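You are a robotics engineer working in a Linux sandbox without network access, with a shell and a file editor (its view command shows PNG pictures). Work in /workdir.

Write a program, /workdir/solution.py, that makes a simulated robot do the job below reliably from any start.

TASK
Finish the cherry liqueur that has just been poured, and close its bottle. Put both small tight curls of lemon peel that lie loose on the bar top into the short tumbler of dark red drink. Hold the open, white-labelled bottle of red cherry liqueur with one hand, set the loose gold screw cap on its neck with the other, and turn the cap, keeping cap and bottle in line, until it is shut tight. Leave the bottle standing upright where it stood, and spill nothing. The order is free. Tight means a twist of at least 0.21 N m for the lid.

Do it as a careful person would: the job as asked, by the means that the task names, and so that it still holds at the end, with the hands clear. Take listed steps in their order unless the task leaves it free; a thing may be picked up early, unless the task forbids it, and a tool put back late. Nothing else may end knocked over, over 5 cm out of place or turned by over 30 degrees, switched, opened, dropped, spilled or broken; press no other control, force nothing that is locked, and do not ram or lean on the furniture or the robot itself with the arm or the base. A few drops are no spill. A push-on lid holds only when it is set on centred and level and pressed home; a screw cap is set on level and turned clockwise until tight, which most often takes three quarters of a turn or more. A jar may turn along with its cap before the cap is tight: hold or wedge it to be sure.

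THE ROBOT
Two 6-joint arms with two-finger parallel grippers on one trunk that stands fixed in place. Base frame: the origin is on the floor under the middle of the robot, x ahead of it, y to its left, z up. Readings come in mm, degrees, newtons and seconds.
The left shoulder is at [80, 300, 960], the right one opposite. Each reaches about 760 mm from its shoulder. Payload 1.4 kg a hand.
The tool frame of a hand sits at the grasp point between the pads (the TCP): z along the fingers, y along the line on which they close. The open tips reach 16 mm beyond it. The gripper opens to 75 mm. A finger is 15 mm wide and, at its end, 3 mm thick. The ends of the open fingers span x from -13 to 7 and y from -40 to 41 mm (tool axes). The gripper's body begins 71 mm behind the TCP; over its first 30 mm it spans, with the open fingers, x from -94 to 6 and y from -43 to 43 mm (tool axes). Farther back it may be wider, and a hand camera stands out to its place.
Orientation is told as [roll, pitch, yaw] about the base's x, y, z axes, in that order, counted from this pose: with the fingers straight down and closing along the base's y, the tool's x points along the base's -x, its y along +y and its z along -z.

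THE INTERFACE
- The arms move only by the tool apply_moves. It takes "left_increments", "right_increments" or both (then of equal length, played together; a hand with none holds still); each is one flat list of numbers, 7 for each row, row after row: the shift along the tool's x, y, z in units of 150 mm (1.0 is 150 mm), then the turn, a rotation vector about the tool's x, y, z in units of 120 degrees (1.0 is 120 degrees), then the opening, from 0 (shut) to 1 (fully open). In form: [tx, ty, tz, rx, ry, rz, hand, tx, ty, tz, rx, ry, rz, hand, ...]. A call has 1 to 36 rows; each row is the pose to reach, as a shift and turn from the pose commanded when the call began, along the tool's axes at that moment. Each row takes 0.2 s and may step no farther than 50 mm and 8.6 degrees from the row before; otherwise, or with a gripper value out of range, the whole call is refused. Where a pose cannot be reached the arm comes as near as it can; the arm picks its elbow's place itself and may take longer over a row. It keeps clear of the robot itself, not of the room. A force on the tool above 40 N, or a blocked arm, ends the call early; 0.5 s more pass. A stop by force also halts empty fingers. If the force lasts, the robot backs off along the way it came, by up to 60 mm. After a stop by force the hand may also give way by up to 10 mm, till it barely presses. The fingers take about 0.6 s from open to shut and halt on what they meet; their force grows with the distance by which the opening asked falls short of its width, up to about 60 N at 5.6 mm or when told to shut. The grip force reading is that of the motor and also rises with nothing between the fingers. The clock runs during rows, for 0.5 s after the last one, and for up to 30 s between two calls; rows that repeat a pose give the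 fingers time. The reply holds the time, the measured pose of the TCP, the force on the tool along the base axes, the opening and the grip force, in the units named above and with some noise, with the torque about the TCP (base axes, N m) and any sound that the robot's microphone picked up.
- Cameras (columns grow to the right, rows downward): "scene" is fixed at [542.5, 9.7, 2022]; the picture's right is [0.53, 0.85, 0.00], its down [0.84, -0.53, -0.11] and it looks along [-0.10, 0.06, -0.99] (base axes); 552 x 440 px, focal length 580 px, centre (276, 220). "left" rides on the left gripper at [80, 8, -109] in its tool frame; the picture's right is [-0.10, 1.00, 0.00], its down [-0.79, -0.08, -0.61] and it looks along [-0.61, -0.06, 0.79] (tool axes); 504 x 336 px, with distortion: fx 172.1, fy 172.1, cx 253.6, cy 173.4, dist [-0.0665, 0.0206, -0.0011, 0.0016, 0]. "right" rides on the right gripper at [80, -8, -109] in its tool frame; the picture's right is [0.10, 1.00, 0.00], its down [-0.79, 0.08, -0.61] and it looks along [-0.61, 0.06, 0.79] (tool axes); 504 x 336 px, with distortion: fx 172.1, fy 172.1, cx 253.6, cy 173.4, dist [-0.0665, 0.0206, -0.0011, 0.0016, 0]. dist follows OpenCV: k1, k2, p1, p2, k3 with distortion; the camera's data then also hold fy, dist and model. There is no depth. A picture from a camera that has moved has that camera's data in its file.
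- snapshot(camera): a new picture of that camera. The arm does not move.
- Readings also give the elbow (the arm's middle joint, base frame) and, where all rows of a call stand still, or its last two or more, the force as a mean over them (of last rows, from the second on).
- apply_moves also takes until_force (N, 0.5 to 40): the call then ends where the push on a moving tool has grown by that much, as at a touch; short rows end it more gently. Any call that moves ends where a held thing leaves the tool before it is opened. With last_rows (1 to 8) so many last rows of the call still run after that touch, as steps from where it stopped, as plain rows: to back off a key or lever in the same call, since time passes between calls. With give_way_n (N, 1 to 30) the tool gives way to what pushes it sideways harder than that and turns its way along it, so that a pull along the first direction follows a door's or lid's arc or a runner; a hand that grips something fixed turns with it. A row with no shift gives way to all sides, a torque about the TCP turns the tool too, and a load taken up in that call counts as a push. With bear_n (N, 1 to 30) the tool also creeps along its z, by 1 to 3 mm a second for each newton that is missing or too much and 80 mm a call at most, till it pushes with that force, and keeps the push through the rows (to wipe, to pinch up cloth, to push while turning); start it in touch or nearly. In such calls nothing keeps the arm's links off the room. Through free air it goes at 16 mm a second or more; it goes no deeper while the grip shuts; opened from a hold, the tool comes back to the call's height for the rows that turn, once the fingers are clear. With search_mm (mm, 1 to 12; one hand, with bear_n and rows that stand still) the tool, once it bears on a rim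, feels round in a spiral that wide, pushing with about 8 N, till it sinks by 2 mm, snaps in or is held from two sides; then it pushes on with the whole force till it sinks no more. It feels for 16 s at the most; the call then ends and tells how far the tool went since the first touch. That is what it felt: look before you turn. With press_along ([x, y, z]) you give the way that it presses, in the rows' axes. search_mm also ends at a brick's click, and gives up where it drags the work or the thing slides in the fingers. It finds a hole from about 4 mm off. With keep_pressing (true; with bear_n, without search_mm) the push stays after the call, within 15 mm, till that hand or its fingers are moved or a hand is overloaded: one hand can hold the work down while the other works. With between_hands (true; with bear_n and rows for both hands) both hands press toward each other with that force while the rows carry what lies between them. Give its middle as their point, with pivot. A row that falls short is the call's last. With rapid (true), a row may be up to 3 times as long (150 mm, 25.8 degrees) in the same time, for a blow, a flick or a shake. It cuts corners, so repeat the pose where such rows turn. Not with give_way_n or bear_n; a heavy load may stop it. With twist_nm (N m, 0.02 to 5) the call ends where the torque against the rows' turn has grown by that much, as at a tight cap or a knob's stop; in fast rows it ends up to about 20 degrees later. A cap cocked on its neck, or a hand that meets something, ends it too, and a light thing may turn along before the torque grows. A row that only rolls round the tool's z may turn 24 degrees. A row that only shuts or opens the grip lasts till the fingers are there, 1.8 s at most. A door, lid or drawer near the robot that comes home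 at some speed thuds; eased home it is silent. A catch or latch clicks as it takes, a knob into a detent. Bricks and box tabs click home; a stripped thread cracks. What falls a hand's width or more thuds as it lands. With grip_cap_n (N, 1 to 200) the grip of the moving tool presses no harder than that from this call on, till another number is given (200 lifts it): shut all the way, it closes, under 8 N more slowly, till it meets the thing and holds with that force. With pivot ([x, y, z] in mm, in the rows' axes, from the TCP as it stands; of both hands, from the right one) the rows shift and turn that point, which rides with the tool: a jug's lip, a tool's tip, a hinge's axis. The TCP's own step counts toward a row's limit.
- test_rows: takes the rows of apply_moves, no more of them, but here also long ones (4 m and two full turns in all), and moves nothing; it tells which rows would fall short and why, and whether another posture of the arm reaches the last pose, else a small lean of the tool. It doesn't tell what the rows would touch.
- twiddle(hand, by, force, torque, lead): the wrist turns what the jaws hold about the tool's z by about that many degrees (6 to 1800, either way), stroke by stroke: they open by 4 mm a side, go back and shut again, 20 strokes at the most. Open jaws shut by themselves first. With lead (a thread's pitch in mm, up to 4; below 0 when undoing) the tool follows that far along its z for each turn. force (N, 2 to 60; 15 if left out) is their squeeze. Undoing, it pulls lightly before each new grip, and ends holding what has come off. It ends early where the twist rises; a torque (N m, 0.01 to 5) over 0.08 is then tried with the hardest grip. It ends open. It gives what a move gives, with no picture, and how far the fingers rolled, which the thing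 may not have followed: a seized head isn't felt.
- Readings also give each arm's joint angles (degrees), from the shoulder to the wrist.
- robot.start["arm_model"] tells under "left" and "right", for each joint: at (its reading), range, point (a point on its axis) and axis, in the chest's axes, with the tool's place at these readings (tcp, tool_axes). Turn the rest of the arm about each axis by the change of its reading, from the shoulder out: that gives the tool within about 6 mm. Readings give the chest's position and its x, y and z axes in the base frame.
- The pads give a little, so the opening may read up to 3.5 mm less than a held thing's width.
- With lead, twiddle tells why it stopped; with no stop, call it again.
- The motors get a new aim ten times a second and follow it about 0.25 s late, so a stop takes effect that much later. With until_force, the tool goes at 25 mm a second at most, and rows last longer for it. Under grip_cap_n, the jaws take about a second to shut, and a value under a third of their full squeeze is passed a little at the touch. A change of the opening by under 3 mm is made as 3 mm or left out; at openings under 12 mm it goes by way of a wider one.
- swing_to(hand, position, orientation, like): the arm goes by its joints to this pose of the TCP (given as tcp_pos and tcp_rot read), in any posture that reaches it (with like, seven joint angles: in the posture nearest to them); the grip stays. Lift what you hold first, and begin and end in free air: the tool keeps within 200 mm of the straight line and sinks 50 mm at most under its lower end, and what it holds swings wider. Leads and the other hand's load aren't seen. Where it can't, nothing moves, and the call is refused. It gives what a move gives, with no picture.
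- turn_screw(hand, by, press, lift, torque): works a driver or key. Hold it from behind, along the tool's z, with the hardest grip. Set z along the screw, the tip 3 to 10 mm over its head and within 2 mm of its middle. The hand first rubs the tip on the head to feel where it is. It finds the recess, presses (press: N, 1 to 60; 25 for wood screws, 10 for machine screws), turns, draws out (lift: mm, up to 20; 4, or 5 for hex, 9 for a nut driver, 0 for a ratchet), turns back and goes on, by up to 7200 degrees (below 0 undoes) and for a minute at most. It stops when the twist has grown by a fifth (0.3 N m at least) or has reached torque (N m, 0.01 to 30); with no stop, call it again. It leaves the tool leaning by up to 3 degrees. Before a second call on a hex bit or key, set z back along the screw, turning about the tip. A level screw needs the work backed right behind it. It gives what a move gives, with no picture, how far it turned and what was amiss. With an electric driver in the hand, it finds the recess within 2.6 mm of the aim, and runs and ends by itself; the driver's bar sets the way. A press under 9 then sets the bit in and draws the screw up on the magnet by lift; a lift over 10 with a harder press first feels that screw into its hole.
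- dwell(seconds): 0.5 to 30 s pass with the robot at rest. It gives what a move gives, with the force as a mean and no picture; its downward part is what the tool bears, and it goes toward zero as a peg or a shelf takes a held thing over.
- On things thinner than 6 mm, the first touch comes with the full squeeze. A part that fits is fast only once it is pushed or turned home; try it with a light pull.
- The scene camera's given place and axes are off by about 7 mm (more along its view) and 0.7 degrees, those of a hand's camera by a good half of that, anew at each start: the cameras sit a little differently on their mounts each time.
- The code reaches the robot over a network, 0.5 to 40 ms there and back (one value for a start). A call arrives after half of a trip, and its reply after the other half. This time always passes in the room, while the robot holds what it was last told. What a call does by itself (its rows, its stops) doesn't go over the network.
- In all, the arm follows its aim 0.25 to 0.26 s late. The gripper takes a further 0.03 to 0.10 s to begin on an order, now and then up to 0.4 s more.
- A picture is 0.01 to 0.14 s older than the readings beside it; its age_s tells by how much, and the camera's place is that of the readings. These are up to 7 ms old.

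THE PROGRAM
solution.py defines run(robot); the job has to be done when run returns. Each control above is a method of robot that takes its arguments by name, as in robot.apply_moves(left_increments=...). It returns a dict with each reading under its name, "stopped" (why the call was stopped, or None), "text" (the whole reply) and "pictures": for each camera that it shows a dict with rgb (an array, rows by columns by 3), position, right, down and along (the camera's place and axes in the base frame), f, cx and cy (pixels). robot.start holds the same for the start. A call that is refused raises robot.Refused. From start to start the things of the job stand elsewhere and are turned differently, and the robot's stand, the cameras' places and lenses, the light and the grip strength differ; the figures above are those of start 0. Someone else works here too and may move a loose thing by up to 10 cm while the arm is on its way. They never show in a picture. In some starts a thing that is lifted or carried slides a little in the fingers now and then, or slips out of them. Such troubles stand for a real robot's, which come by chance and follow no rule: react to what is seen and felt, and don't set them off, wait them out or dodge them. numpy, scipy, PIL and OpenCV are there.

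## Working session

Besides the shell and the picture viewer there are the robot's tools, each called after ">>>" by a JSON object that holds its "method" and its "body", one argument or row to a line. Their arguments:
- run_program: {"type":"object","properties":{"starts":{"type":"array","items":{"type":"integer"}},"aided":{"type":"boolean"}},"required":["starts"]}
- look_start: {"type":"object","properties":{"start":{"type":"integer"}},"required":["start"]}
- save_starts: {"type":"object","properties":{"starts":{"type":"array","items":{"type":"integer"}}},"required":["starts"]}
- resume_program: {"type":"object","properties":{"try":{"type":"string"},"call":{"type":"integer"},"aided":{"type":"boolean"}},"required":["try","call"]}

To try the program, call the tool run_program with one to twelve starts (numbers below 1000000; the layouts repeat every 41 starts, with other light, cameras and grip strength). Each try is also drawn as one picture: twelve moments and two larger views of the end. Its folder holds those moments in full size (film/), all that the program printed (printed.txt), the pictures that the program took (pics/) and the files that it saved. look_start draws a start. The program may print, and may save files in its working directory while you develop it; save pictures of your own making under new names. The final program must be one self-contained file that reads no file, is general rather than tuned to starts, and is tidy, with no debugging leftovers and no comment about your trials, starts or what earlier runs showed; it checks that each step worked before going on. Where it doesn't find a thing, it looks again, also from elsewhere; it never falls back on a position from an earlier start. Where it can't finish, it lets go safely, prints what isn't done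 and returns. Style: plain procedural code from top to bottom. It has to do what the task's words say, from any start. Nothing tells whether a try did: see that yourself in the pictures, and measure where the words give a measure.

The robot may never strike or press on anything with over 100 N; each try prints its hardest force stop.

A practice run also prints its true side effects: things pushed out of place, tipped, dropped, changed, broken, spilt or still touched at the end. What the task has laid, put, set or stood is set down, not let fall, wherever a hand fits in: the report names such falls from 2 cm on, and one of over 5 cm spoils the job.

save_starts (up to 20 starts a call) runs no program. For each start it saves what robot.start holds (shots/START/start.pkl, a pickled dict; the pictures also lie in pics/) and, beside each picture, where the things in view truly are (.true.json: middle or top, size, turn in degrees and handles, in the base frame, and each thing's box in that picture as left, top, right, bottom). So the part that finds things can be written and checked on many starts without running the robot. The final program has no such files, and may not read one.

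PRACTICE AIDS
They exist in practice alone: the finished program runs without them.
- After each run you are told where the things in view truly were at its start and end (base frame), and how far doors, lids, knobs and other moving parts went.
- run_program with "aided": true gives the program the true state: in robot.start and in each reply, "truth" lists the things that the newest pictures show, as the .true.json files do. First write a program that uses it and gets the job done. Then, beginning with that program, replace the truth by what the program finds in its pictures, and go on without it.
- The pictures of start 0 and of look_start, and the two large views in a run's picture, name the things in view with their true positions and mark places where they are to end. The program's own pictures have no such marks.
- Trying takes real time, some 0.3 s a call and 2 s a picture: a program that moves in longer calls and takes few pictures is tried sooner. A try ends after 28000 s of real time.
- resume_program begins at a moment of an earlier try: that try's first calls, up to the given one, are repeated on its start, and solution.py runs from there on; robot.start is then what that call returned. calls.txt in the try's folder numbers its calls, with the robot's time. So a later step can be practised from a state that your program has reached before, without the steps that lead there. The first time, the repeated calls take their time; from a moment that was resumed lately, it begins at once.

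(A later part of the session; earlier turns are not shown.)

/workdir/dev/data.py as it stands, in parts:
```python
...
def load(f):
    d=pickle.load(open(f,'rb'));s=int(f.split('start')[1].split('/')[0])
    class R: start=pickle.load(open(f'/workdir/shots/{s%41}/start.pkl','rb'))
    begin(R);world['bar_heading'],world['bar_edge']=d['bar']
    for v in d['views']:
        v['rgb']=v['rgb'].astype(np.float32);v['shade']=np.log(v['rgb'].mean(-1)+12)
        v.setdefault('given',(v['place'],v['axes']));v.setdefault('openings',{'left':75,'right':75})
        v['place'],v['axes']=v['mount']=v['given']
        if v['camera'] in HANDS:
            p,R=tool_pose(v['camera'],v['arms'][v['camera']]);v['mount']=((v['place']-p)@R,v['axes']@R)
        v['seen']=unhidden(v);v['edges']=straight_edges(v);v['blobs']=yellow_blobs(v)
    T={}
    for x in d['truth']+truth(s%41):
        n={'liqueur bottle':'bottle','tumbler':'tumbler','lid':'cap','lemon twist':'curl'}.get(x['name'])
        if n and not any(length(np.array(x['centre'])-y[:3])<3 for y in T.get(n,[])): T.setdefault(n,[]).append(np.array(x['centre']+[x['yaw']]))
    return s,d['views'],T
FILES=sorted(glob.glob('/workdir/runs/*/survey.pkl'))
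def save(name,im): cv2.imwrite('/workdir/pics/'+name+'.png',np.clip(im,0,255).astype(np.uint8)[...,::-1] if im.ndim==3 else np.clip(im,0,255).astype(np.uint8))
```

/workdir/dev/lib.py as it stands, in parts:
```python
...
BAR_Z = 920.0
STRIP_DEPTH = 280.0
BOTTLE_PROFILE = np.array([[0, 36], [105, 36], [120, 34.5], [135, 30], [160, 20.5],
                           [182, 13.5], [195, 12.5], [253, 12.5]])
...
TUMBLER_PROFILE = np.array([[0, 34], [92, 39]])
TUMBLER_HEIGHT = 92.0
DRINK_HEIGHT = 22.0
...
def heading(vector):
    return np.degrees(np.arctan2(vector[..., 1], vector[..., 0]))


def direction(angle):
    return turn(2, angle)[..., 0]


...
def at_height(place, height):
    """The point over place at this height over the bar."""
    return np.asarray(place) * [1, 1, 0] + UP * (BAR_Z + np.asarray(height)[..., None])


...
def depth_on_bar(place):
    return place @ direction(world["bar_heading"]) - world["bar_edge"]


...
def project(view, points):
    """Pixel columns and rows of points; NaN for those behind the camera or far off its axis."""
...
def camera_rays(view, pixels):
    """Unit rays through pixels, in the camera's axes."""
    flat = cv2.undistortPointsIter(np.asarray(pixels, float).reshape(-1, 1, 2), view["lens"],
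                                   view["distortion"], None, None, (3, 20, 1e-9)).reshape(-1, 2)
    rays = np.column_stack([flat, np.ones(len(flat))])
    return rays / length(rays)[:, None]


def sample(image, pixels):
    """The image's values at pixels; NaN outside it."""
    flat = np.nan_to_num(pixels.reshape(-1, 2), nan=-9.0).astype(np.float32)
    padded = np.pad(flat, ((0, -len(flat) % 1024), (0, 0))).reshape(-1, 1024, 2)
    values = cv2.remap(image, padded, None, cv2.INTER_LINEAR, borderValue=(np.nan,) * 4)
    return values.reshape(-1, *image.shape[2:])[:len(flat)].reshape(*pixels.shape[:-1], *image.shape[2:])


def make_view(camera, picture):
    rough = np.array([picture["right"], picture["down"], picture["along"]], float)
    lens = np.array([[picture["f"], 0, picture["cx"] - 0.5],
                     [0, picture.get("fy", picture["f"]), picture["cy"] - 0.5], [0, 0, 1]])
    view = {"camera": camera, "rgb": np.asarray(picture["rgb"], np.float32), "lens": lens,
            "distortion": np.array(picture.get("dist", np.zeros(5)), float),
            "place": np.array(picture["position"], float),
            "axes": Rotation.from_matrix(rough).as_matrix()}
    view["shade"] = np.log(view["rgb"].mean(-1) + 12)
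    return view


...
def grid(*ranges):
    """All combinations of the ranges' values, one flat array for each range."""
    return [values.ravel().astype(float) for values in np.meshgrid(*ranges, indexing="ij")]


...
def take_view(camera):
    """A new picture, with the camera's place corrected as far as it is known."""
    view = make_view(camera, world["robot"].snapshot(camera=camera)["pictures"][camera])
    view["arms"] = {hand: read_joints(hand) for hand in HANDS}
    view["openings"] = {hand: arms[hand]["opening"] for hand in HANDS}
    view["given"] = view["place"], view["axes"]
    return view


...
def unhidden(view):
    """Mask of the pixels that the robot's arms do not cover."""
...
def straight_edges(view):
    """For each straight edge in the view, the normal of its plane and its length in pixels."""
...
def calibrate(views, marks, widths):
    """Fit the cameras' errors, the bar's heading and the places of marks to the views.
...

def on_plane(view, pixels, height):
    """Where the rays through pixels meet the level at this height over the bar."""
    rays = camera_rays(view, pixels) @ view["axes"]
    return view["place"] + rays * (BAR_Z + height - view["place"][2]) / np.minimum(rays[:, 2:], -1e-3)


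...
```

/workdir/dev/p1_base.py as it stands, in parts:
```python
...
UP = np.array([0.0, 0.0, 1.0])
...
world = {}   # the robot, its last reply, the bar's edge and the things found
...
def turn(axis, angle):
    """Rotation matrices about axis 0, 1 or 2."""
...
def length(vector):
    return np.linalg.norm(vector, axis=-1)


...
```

View /workdir/pics/a.png

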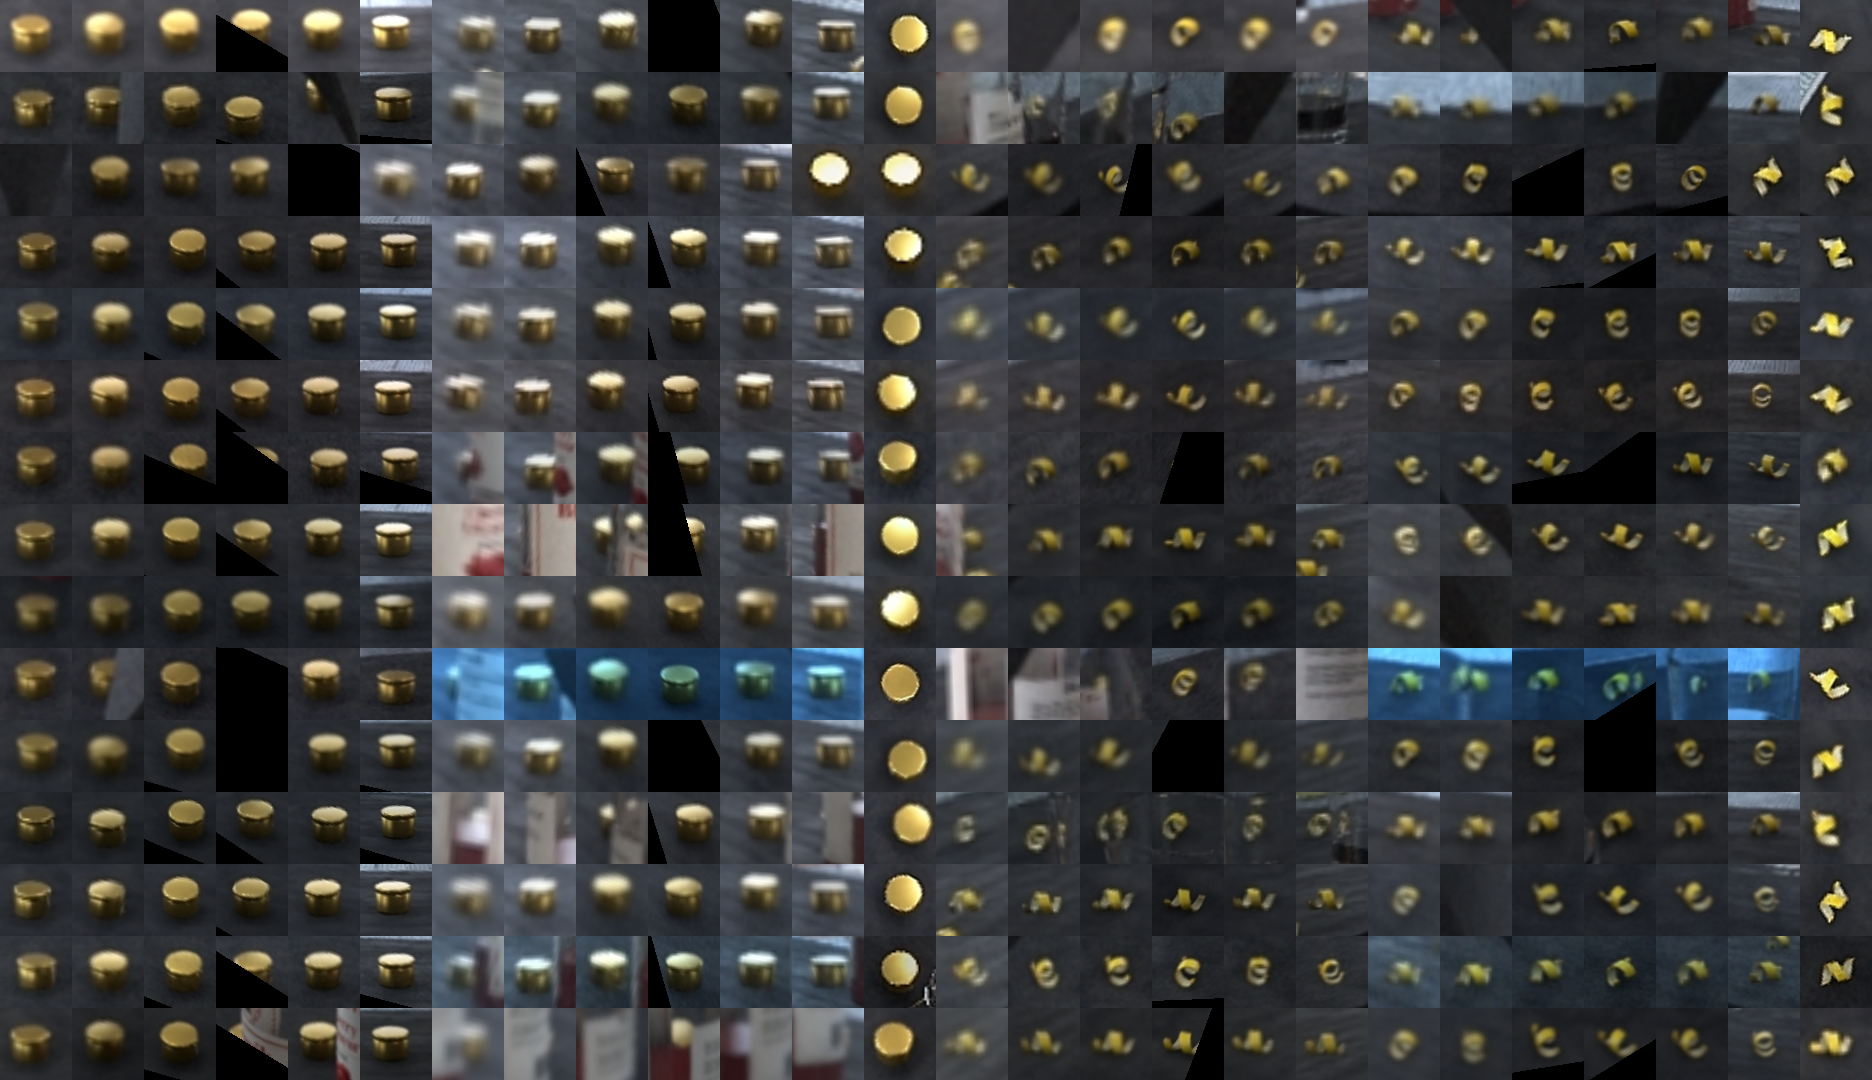

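```bash
cd /workdir/dev; cat > t12.py <<'EOF'
from data import *
R=[]
for f in glob.glob('../shots/*/start.pkl'):
    d=pickle.load(open(f,'rb'));s=int(f.split('/')[2])
    for c,p in d['pictures'].items():
        a=p['rgb'].astype(np.float32);l=np.log(a+2);m=np.median((l-l.mean(-1,keepdims=True)).reshape(-1,3),0);g=a.mean(-1)
        hp=g-cv2.GaussianBlur(g,(0,0),1.0)
        R.append((s,c,np.abs(m).max(),np.median(g),np.percentile(np.abs(hp),99),np.median(np.abs(hp)),a))
ims=[]
for k,sg,n in ((2,-1,6),(3,1,3),(3,-1,3),(4,1,3),(5,-1,3)):
    for r in sorted(R,key=lambda r:sg*r[k])[:n]:
        print(k,r[:2],np.round(r[2:6],2).tolist());im=cv2.resize(r[6][::-1,::-1],(320,220),interpolation=cv2.INTER_AREA).astype(np.uint8);cv2.putText(im,'%d %s'%r[:2],(4,14),0,0.5,(0,255,0));ims.append(im)
save('a',np.vstack([np.hstack(ims[i:i+6]) for i in (0,6,12)]))
EOF
python3 t12.py
```

```text
2 (4, 'right') [0.47999998927116394, 108.33000183105469, 15.9399995803833, 0.8500000238418579]
2 (23, 'scene') [0.11999999731779099, 80.0, 47.029998779296875, 1.25]
2 (8, 'right') [0.10999999940395355, 79.33000183105469, 15.619999885559082, 1.3899999856948853]
2 (10, 'scene') [0.10000000149011612, 65.33000183105469, 30.639999389648438, 0.6899999976158142]
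2 (41, 'scene') [0.09000000357627869, 51.66999816894531, 64.9800033569336, 0.6499999761581421]
2 (32, 'scene') [0.09000000357627869, 65.0, 58.25, 0.9399999976158142]
3 (8, 'scene') [0.05000000074505806, 41.33000183105469, 64.98999786376953, 1.6799999475479126]
3 (31, 'scene') [0.03999999910593033, 51.0, 59.20000076293945, 0.8399999737739563]
3 (41, 'scene') [0.09000000357627869, 51.66999816894531, 64.9800033569336, 0.6499999761581421]
3 (0, 'left') [0.029999999329447746, 152.0, 16.100000381469727, 0.7799999713897705]
3 (55, 'right') [0.03999999910593033, 115.33000183105469, 30.389999389648438, 1.2400000095367432]
3 (14, 'scene') [0.03999999910593033, 111.66999816894531, 36.869998931884766, 0.7900000214576721]
4 (66, 'right') [0.05000000074505806, 77.0, 6.300000190734863, 0.6800000071525574]
4 (9, 'right') [0.029999999329447746, 72.0, 7.789999961853027, 0.46000000834465027]
4 (25, 'left') [0.029999999329447746, 76.66999816894531, 7.929999828338623, 0.8299999833106995]
5 (28, 'scene') [0.029999999329447746, 64.33000183105469, 61.529998779296875, 1.850000023841858]
5 (27, 'scene') [0.07000000029802322, 57.66999816894531, 63.16999816894531, 1.7899999618530273]
5 (20, 'scene') [0.029999999329447746, 65.33000183105469, 65.9000015258789, 1.75]
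```

View /workdir/pics/a.png

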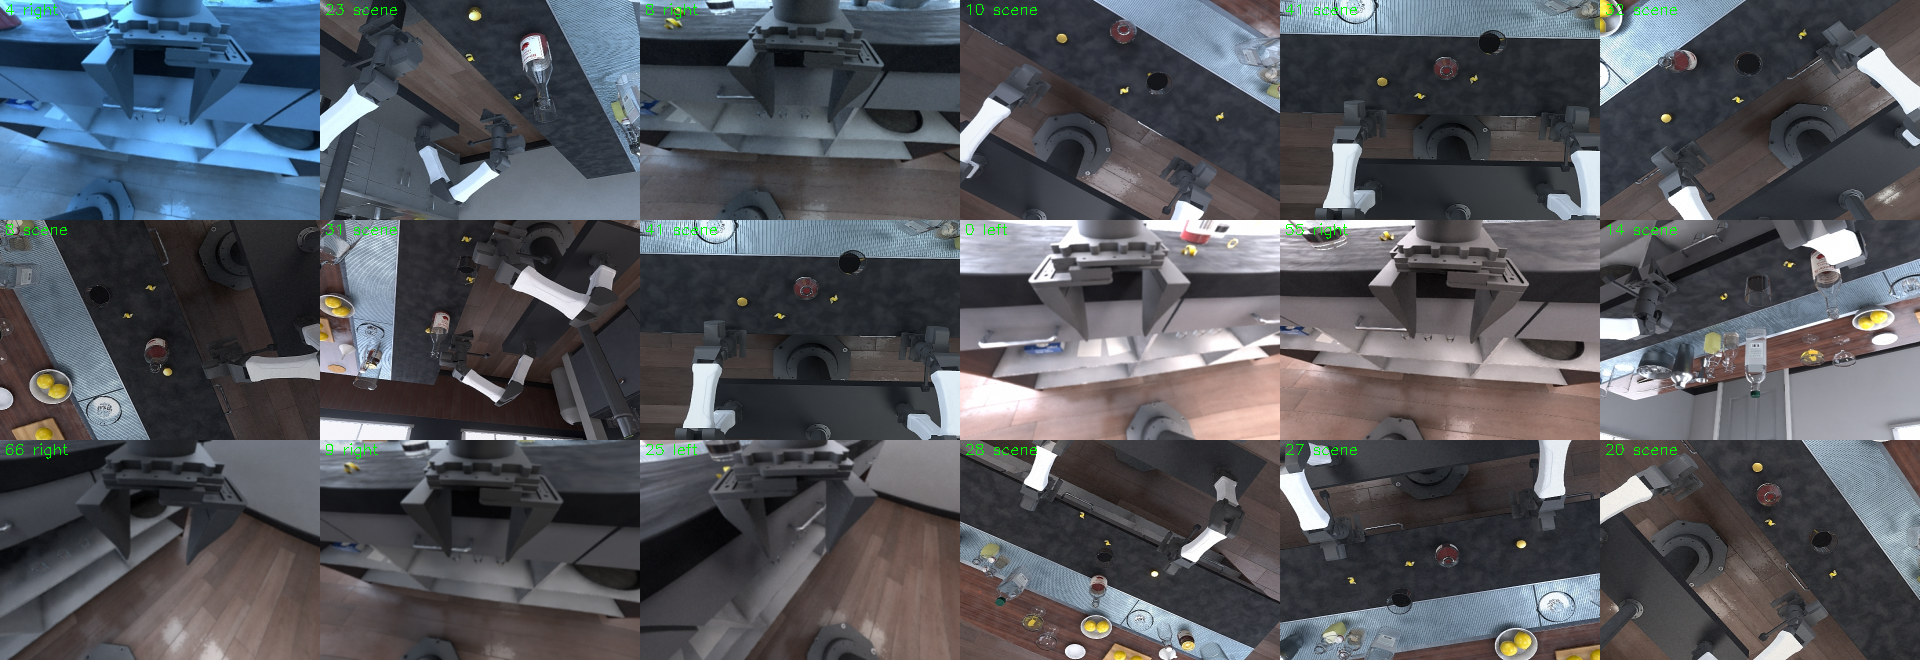

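```bash
cd /workdir/dev; python3 - <<'EOF'
s=open('p2_camera.py').read()
s=s.replace('''    view = {"camera": camera, "rgb": np.asarray(picture["rgb"], np.float32), "lens": lens,''','''    view = {"camera": camera, "rgb": balanced(np.asarray(picture["rgb"], np.float32)), "lens": lens,''')
s=s.replace('''def make_view(''','''def balanced(rgb):
    """The picture without its colour cast; most of the room is grey."""
    tint = np.median(((rgb + 2) / (rgb[..., 1:2] + 2)).reshape(-1, 3), axis=0)
    return np.minimum(rgb * (tint.max() / tint), 255) * (tint[1] / tint.max())


def make_view(''')
open('p2_camera.py','w').write(s)
s=open('data.py').read()
s=s.replace("v['rgb']=v['rgb'].astype(np.float32)","v['rgb']=balanced(v['rgb'].astype(np.float32))")
open('data.py','w').write(s)
EOF
cat p1_base.py p2_camera.py p3_travel.py p4_calib.py > lib.py
cat > t13.py <<'EOF'
from data import *
from t10 import jac
def resid(v):
    n,sz=v['edges'];N=n@v['axes']@turn(2,world['bar_heading']);r=np.zeros(3)
    for w in (6,4,3,2,2,2):
        n=N@Rotation.from_rotvec(r,degrees=True).as_matrix().T;k=np.abs(n).argmin(1);sg=np.hypot(0.4,16/sz);e=np.degrees(n[np.arange(len(n)),k])/sg;J=np.cross(n,np.eye(3)[k])/sg[:,None]
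        W=1/(1+(e/w)**2)**2;H=(J.T*W)@J+np.eye(3)*0.1;r-=np.linalg.solve(H,(J.T*W)@e)
    return r,np.sqrt(np.diag(np.linalg.inv(H)))
np.set_printoptions(precision=2)
if __name__=='__main__':
  for f in FILES:
    s,V,T=load(f)
    calibrate(V,np.zeros((0,3)),(8,6,4,3,2,2))
    if s in (19,6,5):
        for v in V:
            r,sd=resid(v);print(s,v['camera'],r,sd,np.round(v['arms'].get(v['camera'],0)))
  for f in sorted(glob.glob('../runs/016*/held.pkl'))[:2]:
    s,V,T=load(f)
    calibrate(V,np.zeros((0,3)),(8,6,4,3,2,2))
    R=np.array([resid(v) for v in V]);print(s,R[:,0].std(0),np.median(R[:,1],0),np.abs(R[:,0]).max(0))
EOF
python3 t13.py
```

```text
19 left [-0.15 -0.16  0.27] [0.1  0.15 0.2 ] [-26.  13.  67.  78.  44. -46.]
19 left [-0.05 -0.06  0.11] [0.15 0.15 0.16] [ 4. 13. 72. 77. 98. -7.]
19 left [0.27 0.   0.26] [0.13 0.11 0.2 ] [10. 10. 60. 73. 78.  5.]
19 left [-0.47 -0.89  0.06] [0.09 0.11 0.26] [ 39.  35.  22.  83. 131.  23.]
19 left [0.78 0.96 0.03] [0.14 0.13 0.16] [30. 20. 63. 76. 98. 18.]
19 left [0.25 0.2  0.07] [0.08 0.11 0.24] [  9. -19. 127.  -1.  80.  -3.]
19 right [ 0.04 -0.11 -0.1 ] [0.15 0.15 0.26] [-25.  14.  66.  78.  44. -46.]
19 right [ 0.29 -0.29  0.06] [0.14 0.17 0.16] [ 5. 13. 72. 77. 98. -7.]
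19 right [-0.18 -0.03 -0.19] [0.12 0.1  0.17] [11.  9. 62. 71. 78.  5.]
19 right [ 0.02 -0.02  0.03] [0.09 0.11 0.25] [ 39.  34.  25.  81. 131.  23.]
19 right [-0.17  0.01  0.05] [0.15 0.13 0.16] [30. 20. 61. 76. 98. 18.]
19 right [-0.06  0.25 -0.22] [0.1  0.12 0.23] [  9. -18. 127.  -0.  80.  -3.]
19 scene [-0.01  0.48  0.01] [0.22 0.55 0.08] 0
5 left [ 0.   -0.06 -0.09] [0.12 0.16 0.2 ] [-28. -19.  97.  82.  43. -50.]
5 left [-0.15 -0.57  0.38] [0.12 0.17 0.16] [  9. -22. 102.  77. 100.  -8.]
5 left [0.13 0.13 0.11] [0.11 0.11 0.2 ] [ 22. -16.  73.  73.  84.  10.]
5 left [-0.07 -0.13 -0.21] [0.11 0.13 0.24] [ 62.   2.  76.  72. 155.  38.]
5 left [ 0.17 -0.07 -0.15] [0.1  0.11 0.19] [ 46. -11.  99.  56. 109.  25.]
5 left [-0.03 -0.01 -0.2 ] [0.09 0.12 0.21] [ 20. -52. 139.  23.  90.  -0.]
5 right [-0.14  0.09 -0.09] [0.15 0.15 0.22] [-28. -19.  97.  82.  43. -49.]
5 right [ 0.12 -0.64 -0.17] [0.13 0.2  0.17] [  9. -22. 102.  77. 100.  -8.]
5 right [-0.16  0.01 -0.13] [0.12 0.13 0.22] [ 22. -15.  72.  74.  85.  10.]
5 right [ 0.01 -0.07 -0.15] [0.09 0.12 0.24] [ 62.   1.  77.  72. 155.  38.]
5 right [-0.09  0.03  0.33] [0.13 0.11 0.2 ] [ 46. -12. 100.  56. 110.  25.]
5 right [ 0.    0.1  -0.03] [0.1  0.12 0.24] [ 20. -53. 139.  24.  91.   1.]
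5 scene [-0.15 -0.31  0.01] [0.25 0.37 0.09] 0
6 left [ 0.06 -0.07  0.21] [0.09 0.13 0.19] [-29.   5.  76.  80.  43. -51.]
6 left [-0.25 -0.05  0.28] [0.12 0.15 0.16] [  6.  -2.  87.  72.  99. -11.]
6 left [0.09 0.02 0.  ] [0.09 0.1  0.2 ] [15.  3. 56. 71. 79.  5.]
6 left [-0.02 -0.1  -0.2 ] [0.09 0.1  0.24] [ 45.  20.  49.  73. 136.  23.]
6 left [ 0.04 -0.02 -0.12] [0.09 0.1  0.18] [ 34.   4.  86.  52. 102.  15.]
6 left [ 0.05  0.08 -0.2 ] [0.08 0.11 0.23] [ 11. -28. 131.   7.  82.  -3.]
6 right [ 0.06 -0.1   0.21] [0.14 0.14 0.18] [-29.   5.  76.  81.  43. -51.]
6 right [ 0.26  0.06 -0.24] [0.13 0.17 0.15] [  6.  -2.  87.  72.  98. -11.]
6 right [-0.23  0.05 -0.18] [0.11 0.12 0.21] [14.  3. 57. 71. 79.  5.]
6 right [-0.05 -0.08 -0.05] [0.09 0.11 0.24] [ 45.  20.  48.  74. 136.  23.]
6 right [-0.06 -0.09  0.23] [0.13 0.12 0.18] [ 34.   5.  85.  52. 102.  15.]
6 right [0.04 0.05 0.21] [0.1  0.11 0.23] [ 11. -28. 131.   8.  82.  -3.]
6 scene [ 0.06 -0.97 -0.03] [0.2  0.51 0.09] 0
4 [0.25 0.25 0.24] [0.12 0.15 0.19] [0.75 0.81 0.89]
5 [0.32 0.26 0.26] [0.11 0.13 0.22] [0.82 0.85 0.66]
```

```bash
cd /workdir/dev; cat > t14.py <<'EOF'
from data import *
import os
def board(v,c,r,n):
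    d=c-v['place'];d/=length(d);u=np.cross(d,UP);u/=length(u);w=np.cross(d,u)
    a,b=grid(np.linspace(-r,r,n),np.linspace(-r,r,n))
    return np.nan_to_num(sample(v['rgb'],project(v,c+a[:,None]*w+b[:,None]*u))).reshape(n,n,3)
if __name__=='__main__':
  rows=[];rows2=[];C=[]
  for f in FILES:
    s,V,T=load(f)
    calibrate(V,np.zeros((0,3)),(8,6,4,3,2))
    M=np.array(T['cap']+T['curl'])[:,:3]
    m=calibrate(V,M,(6,4,3,2,2))
    VV=V if len(V)==13 else V+V[-1:]
    rows.append(np.hstack([board(v,T['tumbler'][0][:3],70,140) for v in VV]))
    rows2.append(np.hstack([board(v,T['bottle'][0][:3],140,240)[:,60:180] for v in VV]))
  g=lambda a:255*(a/255)**0.7
  save('a',g(np.vstack(rows[1:10])));save('b',g(np.vstack(rows2[3:8])))
EOF
python3 t14.py
```

```text
(no output)
```

View /workdir/pics/a.png

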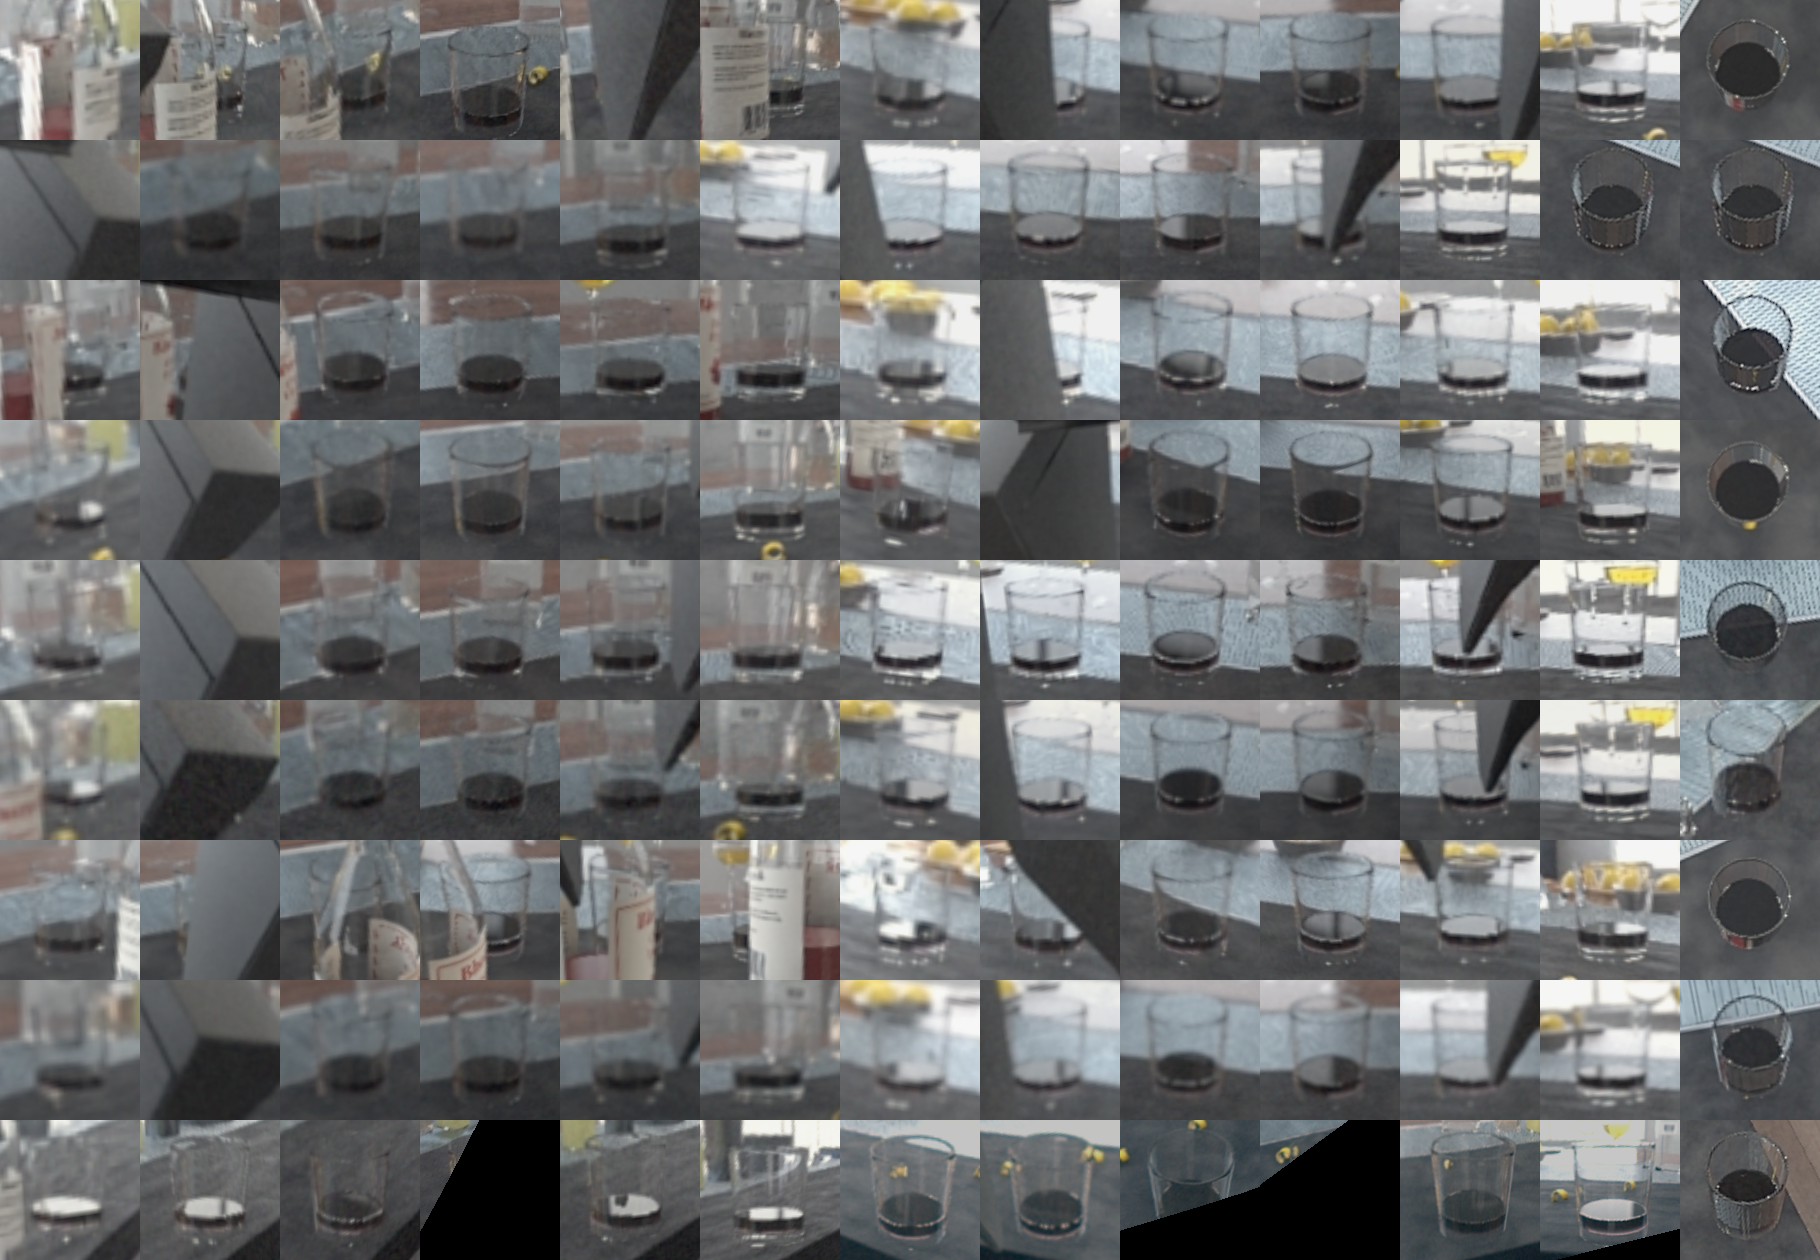

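View /workdir/pics/b.png

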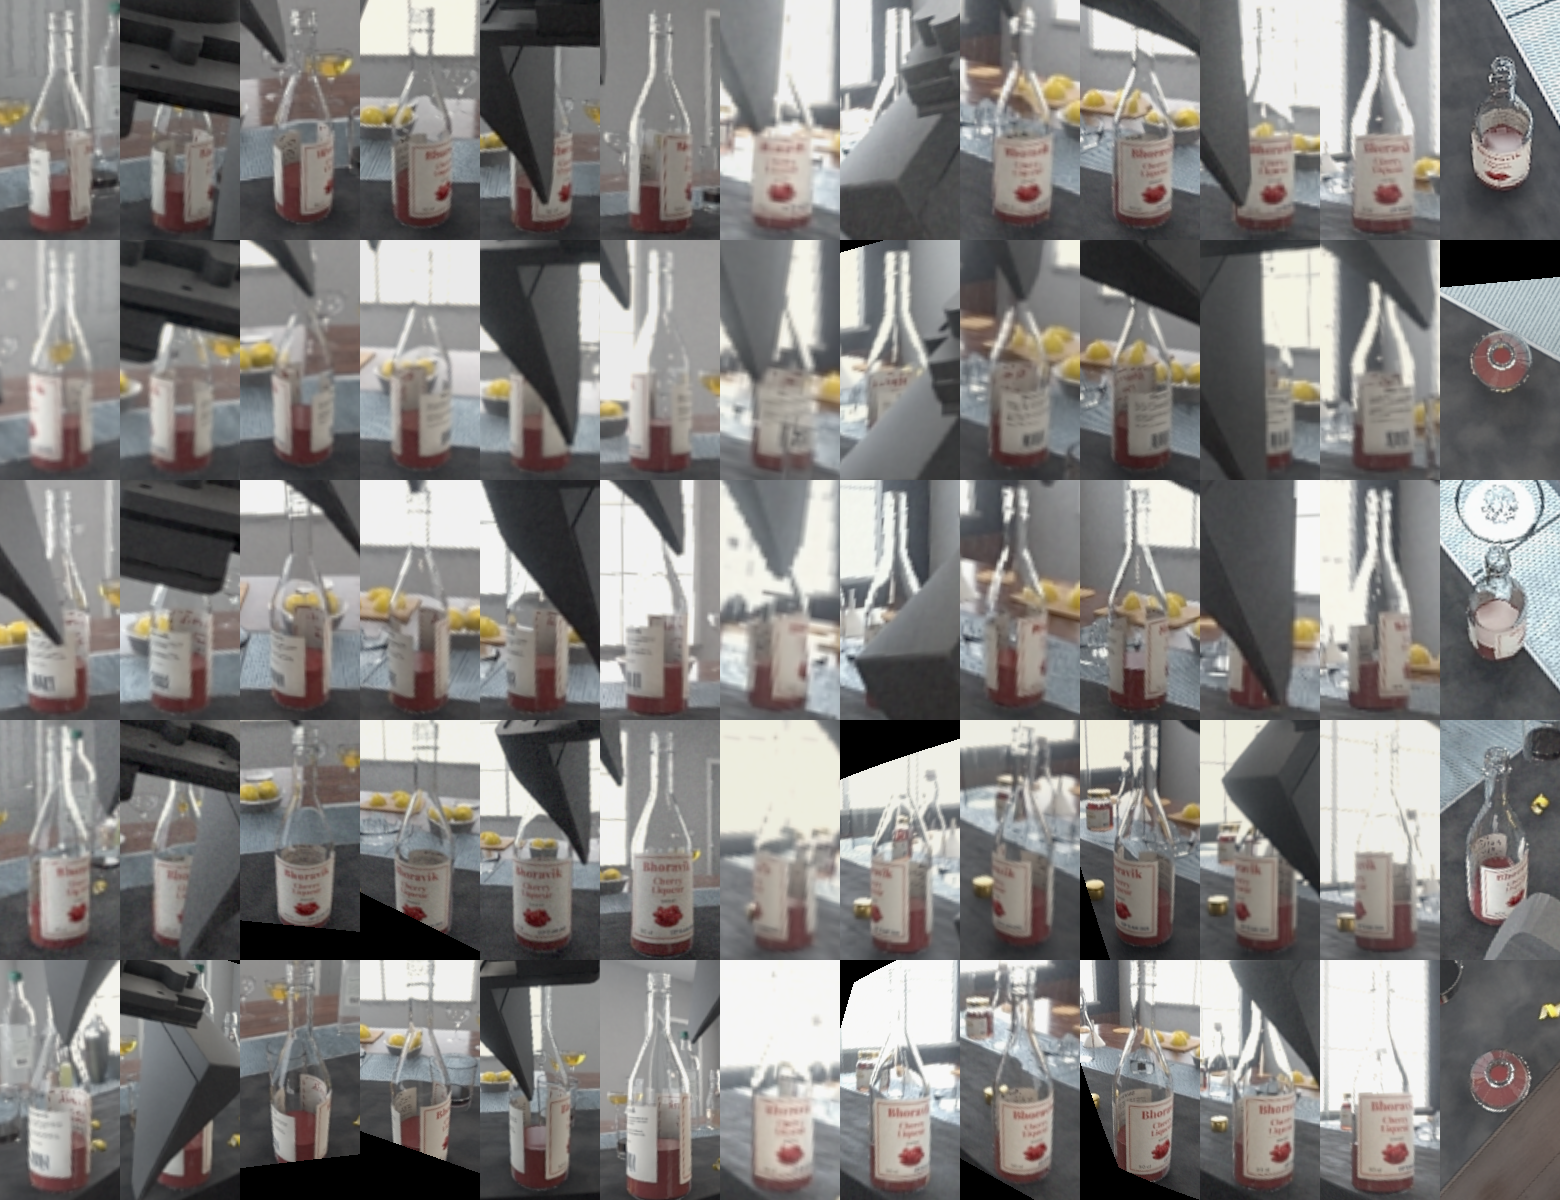

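```bash
cd /workdir/dev; python3 - <<'EOF'
s=open('p4_calib.py').read()
i=s.index('def on_plane')
s=s[:i].rstrip()+'\n'
open('p4_calib.py','w').write(s)
EOF
cat > p5_find.py <<'EOF'


# ------------------------------------------------------------ finding things

def on_plane(view, pixels, height):
    """Where the rays through pixels meet the level at this height over the bar."""
    rays = camera_rays(view, pixels) @ view["axes"]
    return view["place"] + rays * (BAR_Z + height - view["place"][2]) / np.minimum(rays[:, 2:], -1e-3)


def yellow_mask(view):
    """Yellow and golden pixels, with the white glints next to them."""
    red, green, blue = np.moveaxis(cv2.GaussianBlur(view["rgb"], (0, 0), 0.6), -1, 0)
    yellow = np.minimum(red, 1.25 * green) - blue
    mask = (yellow > 0.2 * red + 7) & (green > 0.66 * red)
    mask &= yellow > 0.25 * cv2.dilate(yellow, np.ones((5, 5)))
    ground = cv2.medianBlur(green.astype(np.uint8), 31).astype(np.float32)
    glint = (green > 1.6 * ground + 20) & (yellow > -5) & (cv2.dilate(mask.astype(np.uint8), np.ones((7, 7))) > 0)
    return cv2.morphologyEx((mask | glint).astype(np.uint8), cv2.MORPH_CLOSE, np.ones((3, 3)))


def yellow_blobs(view):
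    """Middle column and row, and size in pixels, of each yellow patch that is wholly in sight."""
    count, labels = cv2.connectedComponents(cv2.dilate(view["yellow"], None))
    hidden = np.pad(~view["seen"][1:-1, 1:-1], 1, constant_values=True)
    blobs = []
    for label in np.setdiff1d(np.arange(1, count), labels[hidden]):
        pixels = np.argwhere((labels == label) & (view["yellow"] > 0))[:, ::-1].astype(np.float32)
        if len(pixels) > 6:
            middle, sides, _ = cv2.minAreaRect(pixels)
            blobs.append([*middle, max(sides) + 1])
    return np.reshape(blobs, (-1, 3))


def in_sight(view, points):
    return sample(view["seen"].astype(np.float32), project(view, points)) > 0.9


def yellow_things(views, tolerance=9.0):
    """Places of the small yellow things on the dark strip, each with the views that show it."""
    origins, rays, owners = [], [], []
    for index, view in enumerate(views):
        for blob in view["blobs"]:
            offset = on_plane(view, blob[:2], 9)[0] - view["place"]
            size = blob[2] * (offset @ view["axes"][2]) / view["lens"][0, 0]
            if -15 < depth_on_bar(view["place"] + offset) < STRIP_DEPTH + 30 and 11 < size < 62:
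                origins.append(view["place"])
                rays.append(offset)
                owners.append(index)
    origins, rays, owners = np.reshape(origins, (-1, 3)), np.reshape(rays, (-1, 3)), np.array(owners)
    found = []
    while len(rays):
        ranges = length(rays)
        across = (np.eye(3) - rays[:, :, None] * rays[:, None] / ranges[:, None, None] ** 2)
        across = across / np.minimum(tolerance * (0.7 + ranges / 1000), 1.5 * tolerance)[:, None, None]

        def support(place):
            return length(np.einsum("nij,nj->ni", across, place - origins)) < 1

        place = max(origins + rays, key=lambda guess: support(guess).sum())
        for _ in range(3):
            near = support(place)
            misses = np.einsum("nij,nj->ni", across[near], origins[near] - place)
            place = place + np.append(np.linalg.lstsq(across[near, :, :2].reshape(-1, 2), misses.ravel())[0], 0)
        found.append((place, np.unique(owners[near])))
        origins, rays, owners = origins[~near], rays[~near], owners[~near]
    return found


def ring(view, places, radius, height, angles):
    """Points round each of places, at angles from the side that faces the camera."""
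    facing = heading(view["place"] - places)
    return at_height(places, height)[..., None, :] + radius * direction(facing[..., None] + np.asarray(angles))


def values_at(view, image, points):
    return sample(image, project(view, points))


def cap_likeness(views, place):
    """How much of a cap's outline the yellow thing at place fills; a curl fills about half."""
    shares = []
    for view in views:
        points = np.vstack([ring(view, place, 13, 21, np.arange(0, 360, 30)),
                            ring(view, place, 14, 9, np.arange(-75, 76, 25))])
        shares.append(np.nanmean(np.append(values_at(view, view["yellow"].astype(np.float32), points), 0)))
    return np.median(shares)


def band_score(name, view, places):
    """How well the view shows the bottle's red foot or the tumbler's dark drink at places; NaN if hidden."""
    if name == "bottle":
        image, radius, height, most = view["redness"], 35.0, 9, 0.3
    else:
        image, radius, height, most = view["darkness"], 32.0, 15, 0.3
    arc = np.arange(-60, 61, 20)
    inside = values_at(view, image, ring(view, places, radius - 1, height, arc))
    flanks = values_at(view, image, ring(view, places, radius - 3, height, (-75, 75)))
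    ahead = values_at(view, image, ring(view, places, radius + 9, 0, arc))
    beside = values_at(view, image, ring(view, places, radius + 6, height, (-90, 90)))
    front = np.clip(inside - ahead, -most, most).mean(-1)
    sides = np.clip(flanks - beside, -most, most)
    return (front + np.minimum(front, sides.min(-1)) + 0.5 * np.minimum(front, sides.max(-1))) / (2.5 * most)


def outline_score(name, view, places):
    """Mean strength of the picture's edges along the outline of the thing at places."""
    profile = BOTTLE_PROFILE if name == "bottle" else TUMBLER_PROFILE
    heights = np.linspace(5, 110 if name == "bottle" else 90, 12)
    lines = [np.stack([ring(view, places, np.interp(h, *profile.T), h, [side])[..., 0, :] for h in heights], -2)
             for side in (-85, 85)]
    if name == "bottle":
        lines.append(ring(view, places, 35, 3, np.arange(-75, 76, 15)))
    else:
        lines.append(ring(view, places, 38.5, TUMBLER_HEIGHT - 1, np.arange(0, 360, 15)))
        lines.append(ring(view, places, 32, DRINK_HEIGHT, np.arange(0, 360, 30)))
    strengths = []
    for line in lines:
        pixels = project(view, line)
        along = np.gradient(pixels, axis=-2)
        normal = 1.2 * along[..., ::-1] * [1, -1] / (length(along)[..., None] + 1e-6)
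        before, on, after = (sample(view["tones"], pixels + k * normal) for k in (-1, 0, 1))
        contrast = length(after - before)
        if name == "tumbler" and line is not lines[-1]:
            contrast = length(2 * on - before - after)
        strengths.append(np.nan_to_num(np.minimum(contrast / 0.5, 1), nan=0.15))
    return np.concatenate(strengths, -1).mean(-1)


def find_glass(name, views, places):
    """The likeliest place of the bottle or tumbler, searched from places, and its score."""
    def band(spots):
        scores = np.array([band_score(name, view, spots) for view in views])
        return np.nansum(np.maximum(scores, -0.1), 0) / np.maximum(np.isfinite(scores).sum(0), 0.6 * len(views))

    best = places[band(places).argmax()]
    for step in (2.0, 0.5):
        spots = best + step * np.column_stack(grid(range(-5, 6), range(-5, 6), [0]))
        fits = np.mean([outline_score(name, view, spots) for view in views], 0)
        best = spots[(band(spots) + 2 * fits).argmax()]
    return best, band(best[None])[0]


def strip_places(step=7.0):
    normal = direction(world["bar_heading"])
    depth, across = grid(np.arange(25, STRIP_DEPTH + 5, step), np.arange(-650, 750, step))
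    return BAR_Z * UP + (world["bar_edge"] + depth)[:, None] * normal + across[:, None] * np.cross(UP, normal)


def prepare(view):
    """Add to a view what the searches look at."""
    view["seen"] = unhidden(view)
    view["edges"] = straight_edges(view)
    view["yellow"] = yellow_mask(view)
    view["blobs"] = yellow_blobs(view)
    rgb = np.where(view["seen"][..., None], view["rgb"], np.nan).astype(np.float32)
    view["tones"] = np.log(rgb + 12)
    view["darkness"] = -view["tones"].mean(-1)
    view["redness"] = view["tones"][..., 0] - view["tones"][..., 1] - np.maximum(view["tones"][..., 1] - view["tones"][..., 2], 0)
EOF
sed -i "s/v\['seen'\]=unhidden(v);v\['edges'\]=straight_edges(v);v\['blobs'\]=yellow_blobs(v)/prepare(v)/" data.py
cat > mk.sh <<'EOF'
#!/bin/sh
cd /workdir/dev; cat p[0-9]_*.py > lib.py; cat lib.py "$@" > ../solution.py
EOF
cat p[0-9]_*.py > lib.py
cat > t15.py <<'EOF'
from data import *
E=[]
for f in FILES:
    t=time.time();s,V,T=load(f);t1=time.time()
    calibrate(V,np.zeros((0,3)),(8,6,4,3,2))
    Y=yellow_things(V,13);Y=[y for y in Y if len(y[1])>=3]
    m=calibrate(V,np.array([y[0] for y in Y]),(8,5,3,2,2));t2=time.time()
    Y=yellow_things(V);M=np.array(T['cap']+T['curl'])[:,:3]
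    o=''
    for p,ow in Y:
        k=length((M-p)[:,:2]).argmin();e=(p-M[k])[:2]
        if len(ow)>1: o+=' %s n%d l%.2f %s'%('Ccc'[k] if length(e)<20 else '???',len(ow),cap_likeness([V[i] for i in ow],p),e)
    row=[]
    for n in ('bottle','tumbler'):
        p,sc=find_glass(n,V,strip_places());e=(p-T[n][0][:3])[:2];row.append(e)
        S=strip_places();S=S[length((S-p)[:,:2])>45];o+=' %s %.2f/%.2f %s'%(n[0].upper(),sc,find_glass(n,V,S)[1],e)
    E.append(row);print(s,o,'%.1f %.1f %.1f'%(t1-t,t2-t1,time.time()-t2))
print(np.mean(E,0),np.std(E,0))
EOF
python3 t15.py
```

```text
0  C n11 l0.85 [9.9 2.5] c n11 l0.39 [ 8.2 -1.1] c n9 l0.34 [ 6.5 -0.6] ??? n2 l0.10 [38.9 68.3] B 0.87/0.17 [8.1 0.1] T 0.77/0.41 [13.8 -3.2] 0.5 0.4 1.3
19  C n10 l0.79 [0.3 1.4] c n9 l0.37 [-0.3  0.8] c n7 l0.17 [ 1.2 -1.1] ??? n2 l0.12 [177.8 327.2] B 0.69/0.08 [1.9 0.1] T 0.49/0.33 [ 4.2 -0.2] 0.6 0.4 1.3
25  c n10 l0.32 [2.3 0.8] c n10 l0.36 [ 3.1 -0.9] C n10 l0.83 [ 2.  11.1] B 0.73/0.10 [4.6 3.7] T 0.62/0.46 [10.4  7.6] 0.5 0.4 1.2
1  C n13 l0.85 [ 5.1 -1.4] c n11 l0.34 [ 0.  -0.7] c n10 l0.34 [ 0.1 -0.4] B 0.81/0.09 [ 1.2 -3. ] T 0.69/0.44 [ 4.  -3.5] 0.5 0.4 1.3
10  c n13 l0.34 [1.1 1.3] C n12 l0.90 [ 3.5 -1.5] c n11 l0.34 [ 1.4 -1.6] B 0.84/0.09 [ 3.5 -1.3] T 0.54/0.32 [ 2.5 -2.3] 0.5 0.4 1.3
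11  C n13 l0.86 [0.4 1.9] c n13 l0.35 [0.7 3. ] c n11 l0.36 [-2.   0.7] B 0.86/0.09 [-0.8  2.1] T 0.82/0.35 [2.6 4.6] 0.5 0.4 1.3
12  c n11 l0.37 [ 5.3 -3.7] c n9 l0.31 [ 5.4 -2.9] C n8 l0.87 [ 5.6 -1.7] B 0.86/0.10 [ 4.4 -4.2] T 0.73/0.43 [ 7.1 -4.6] 0.5 0.4 1.2
2  c n13 l0.37 [ 2.6 -1.4] c n12 l0.36 [ 3.4 -2. ] C n8 l0.83 [4.6 1.3] ??? n3 l0.01 [ -35.6 -101.5] ??? n3 l0.10 [ 61.7 -10.6] ??? n2 l0.21 [165.5 342.8] ??? n2 l0.23 [-12.1 119.9] B 0.82/0.05 [ 3.2 -0.8] T 0.39/0.10 [9.3 0.5] 0.5 0.4 1.2
3  C n13 l0.88 [ 3.  -0.2] c n12 l0.37 [-1.9  0.4] c n10 l0.38 [-1.2 -0.3] B 0.80/0.13 [-0.4 -0.5] T 0.66/0.45 [-0.7 -0.1] 0.5 0.4 1.2
4  C n10 l0.86 [1.9 2. ] c n9 l0.34 [ 3.4 -1.4] c n7 l0.28 [ 1.8 -2.7] ??? n2 l0.09 [-57.  104.8] B 0.91/0.15 [ 1.3 -0.4] T 0.48/0.19 [ 4.1 -5.3] 0.5 0.4 1.2
5  C n11 l0.85 [ 7.6 -0.9] c n11 l0.36 [6.1 1.2] c n11 l0.35 [ 9.5 -1.5] B 0.70/0.10 [ 6.  -0.2] T 0.52/0.35 [ 9.6 -0.4] 0.4 0.4 1.2
6  c n12 l0.34 [6.5 1.8] C n9 l0.87 [11.1 -0.7] c n7 l0.38 [9.7 2.1] B 0.84/0.05 [ 9.1 -0.5] T 0.52/0.17 [8. 3.] 0.5 0.4 1.2
7  C n13 l0.86 [5.  2.2] c n12 l0.34 [1.7 0.5] c n12 l0.33 [1.2 0.2] B 0.81/0.07 [2.1 1. ] T 0.43/0.37 [ 2.7 -3.4] 0.5 0.4 1.3
8  c n13 l0.32 [-0.6 -0.8] C n12 l0.87 [1.6 0.1] c n11 l0.34 [ 0.7 -1. ] ??? n2 l0.04 [  3.9 -77.5] B 0.75/0.07 [ 0.7 -1.9] T 0.74/0.36 [ 0.3 -1.2] 0.5 0.4 1.2
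9  c n12 l0.36 [1.3 2.5] c n11 l0.39 [2.3 2.8] C n8 l0.89 [4.2 3.6] B 0.70/0.12 [1.8 3.3] T 0.51/0.13 [3.1 0.6] 0.5 0.4 1.3
[[ 3.1 -0.2]
 [ 5.4 -0.5]] [[2.8 2.1]
 [4.  3.4]]
```

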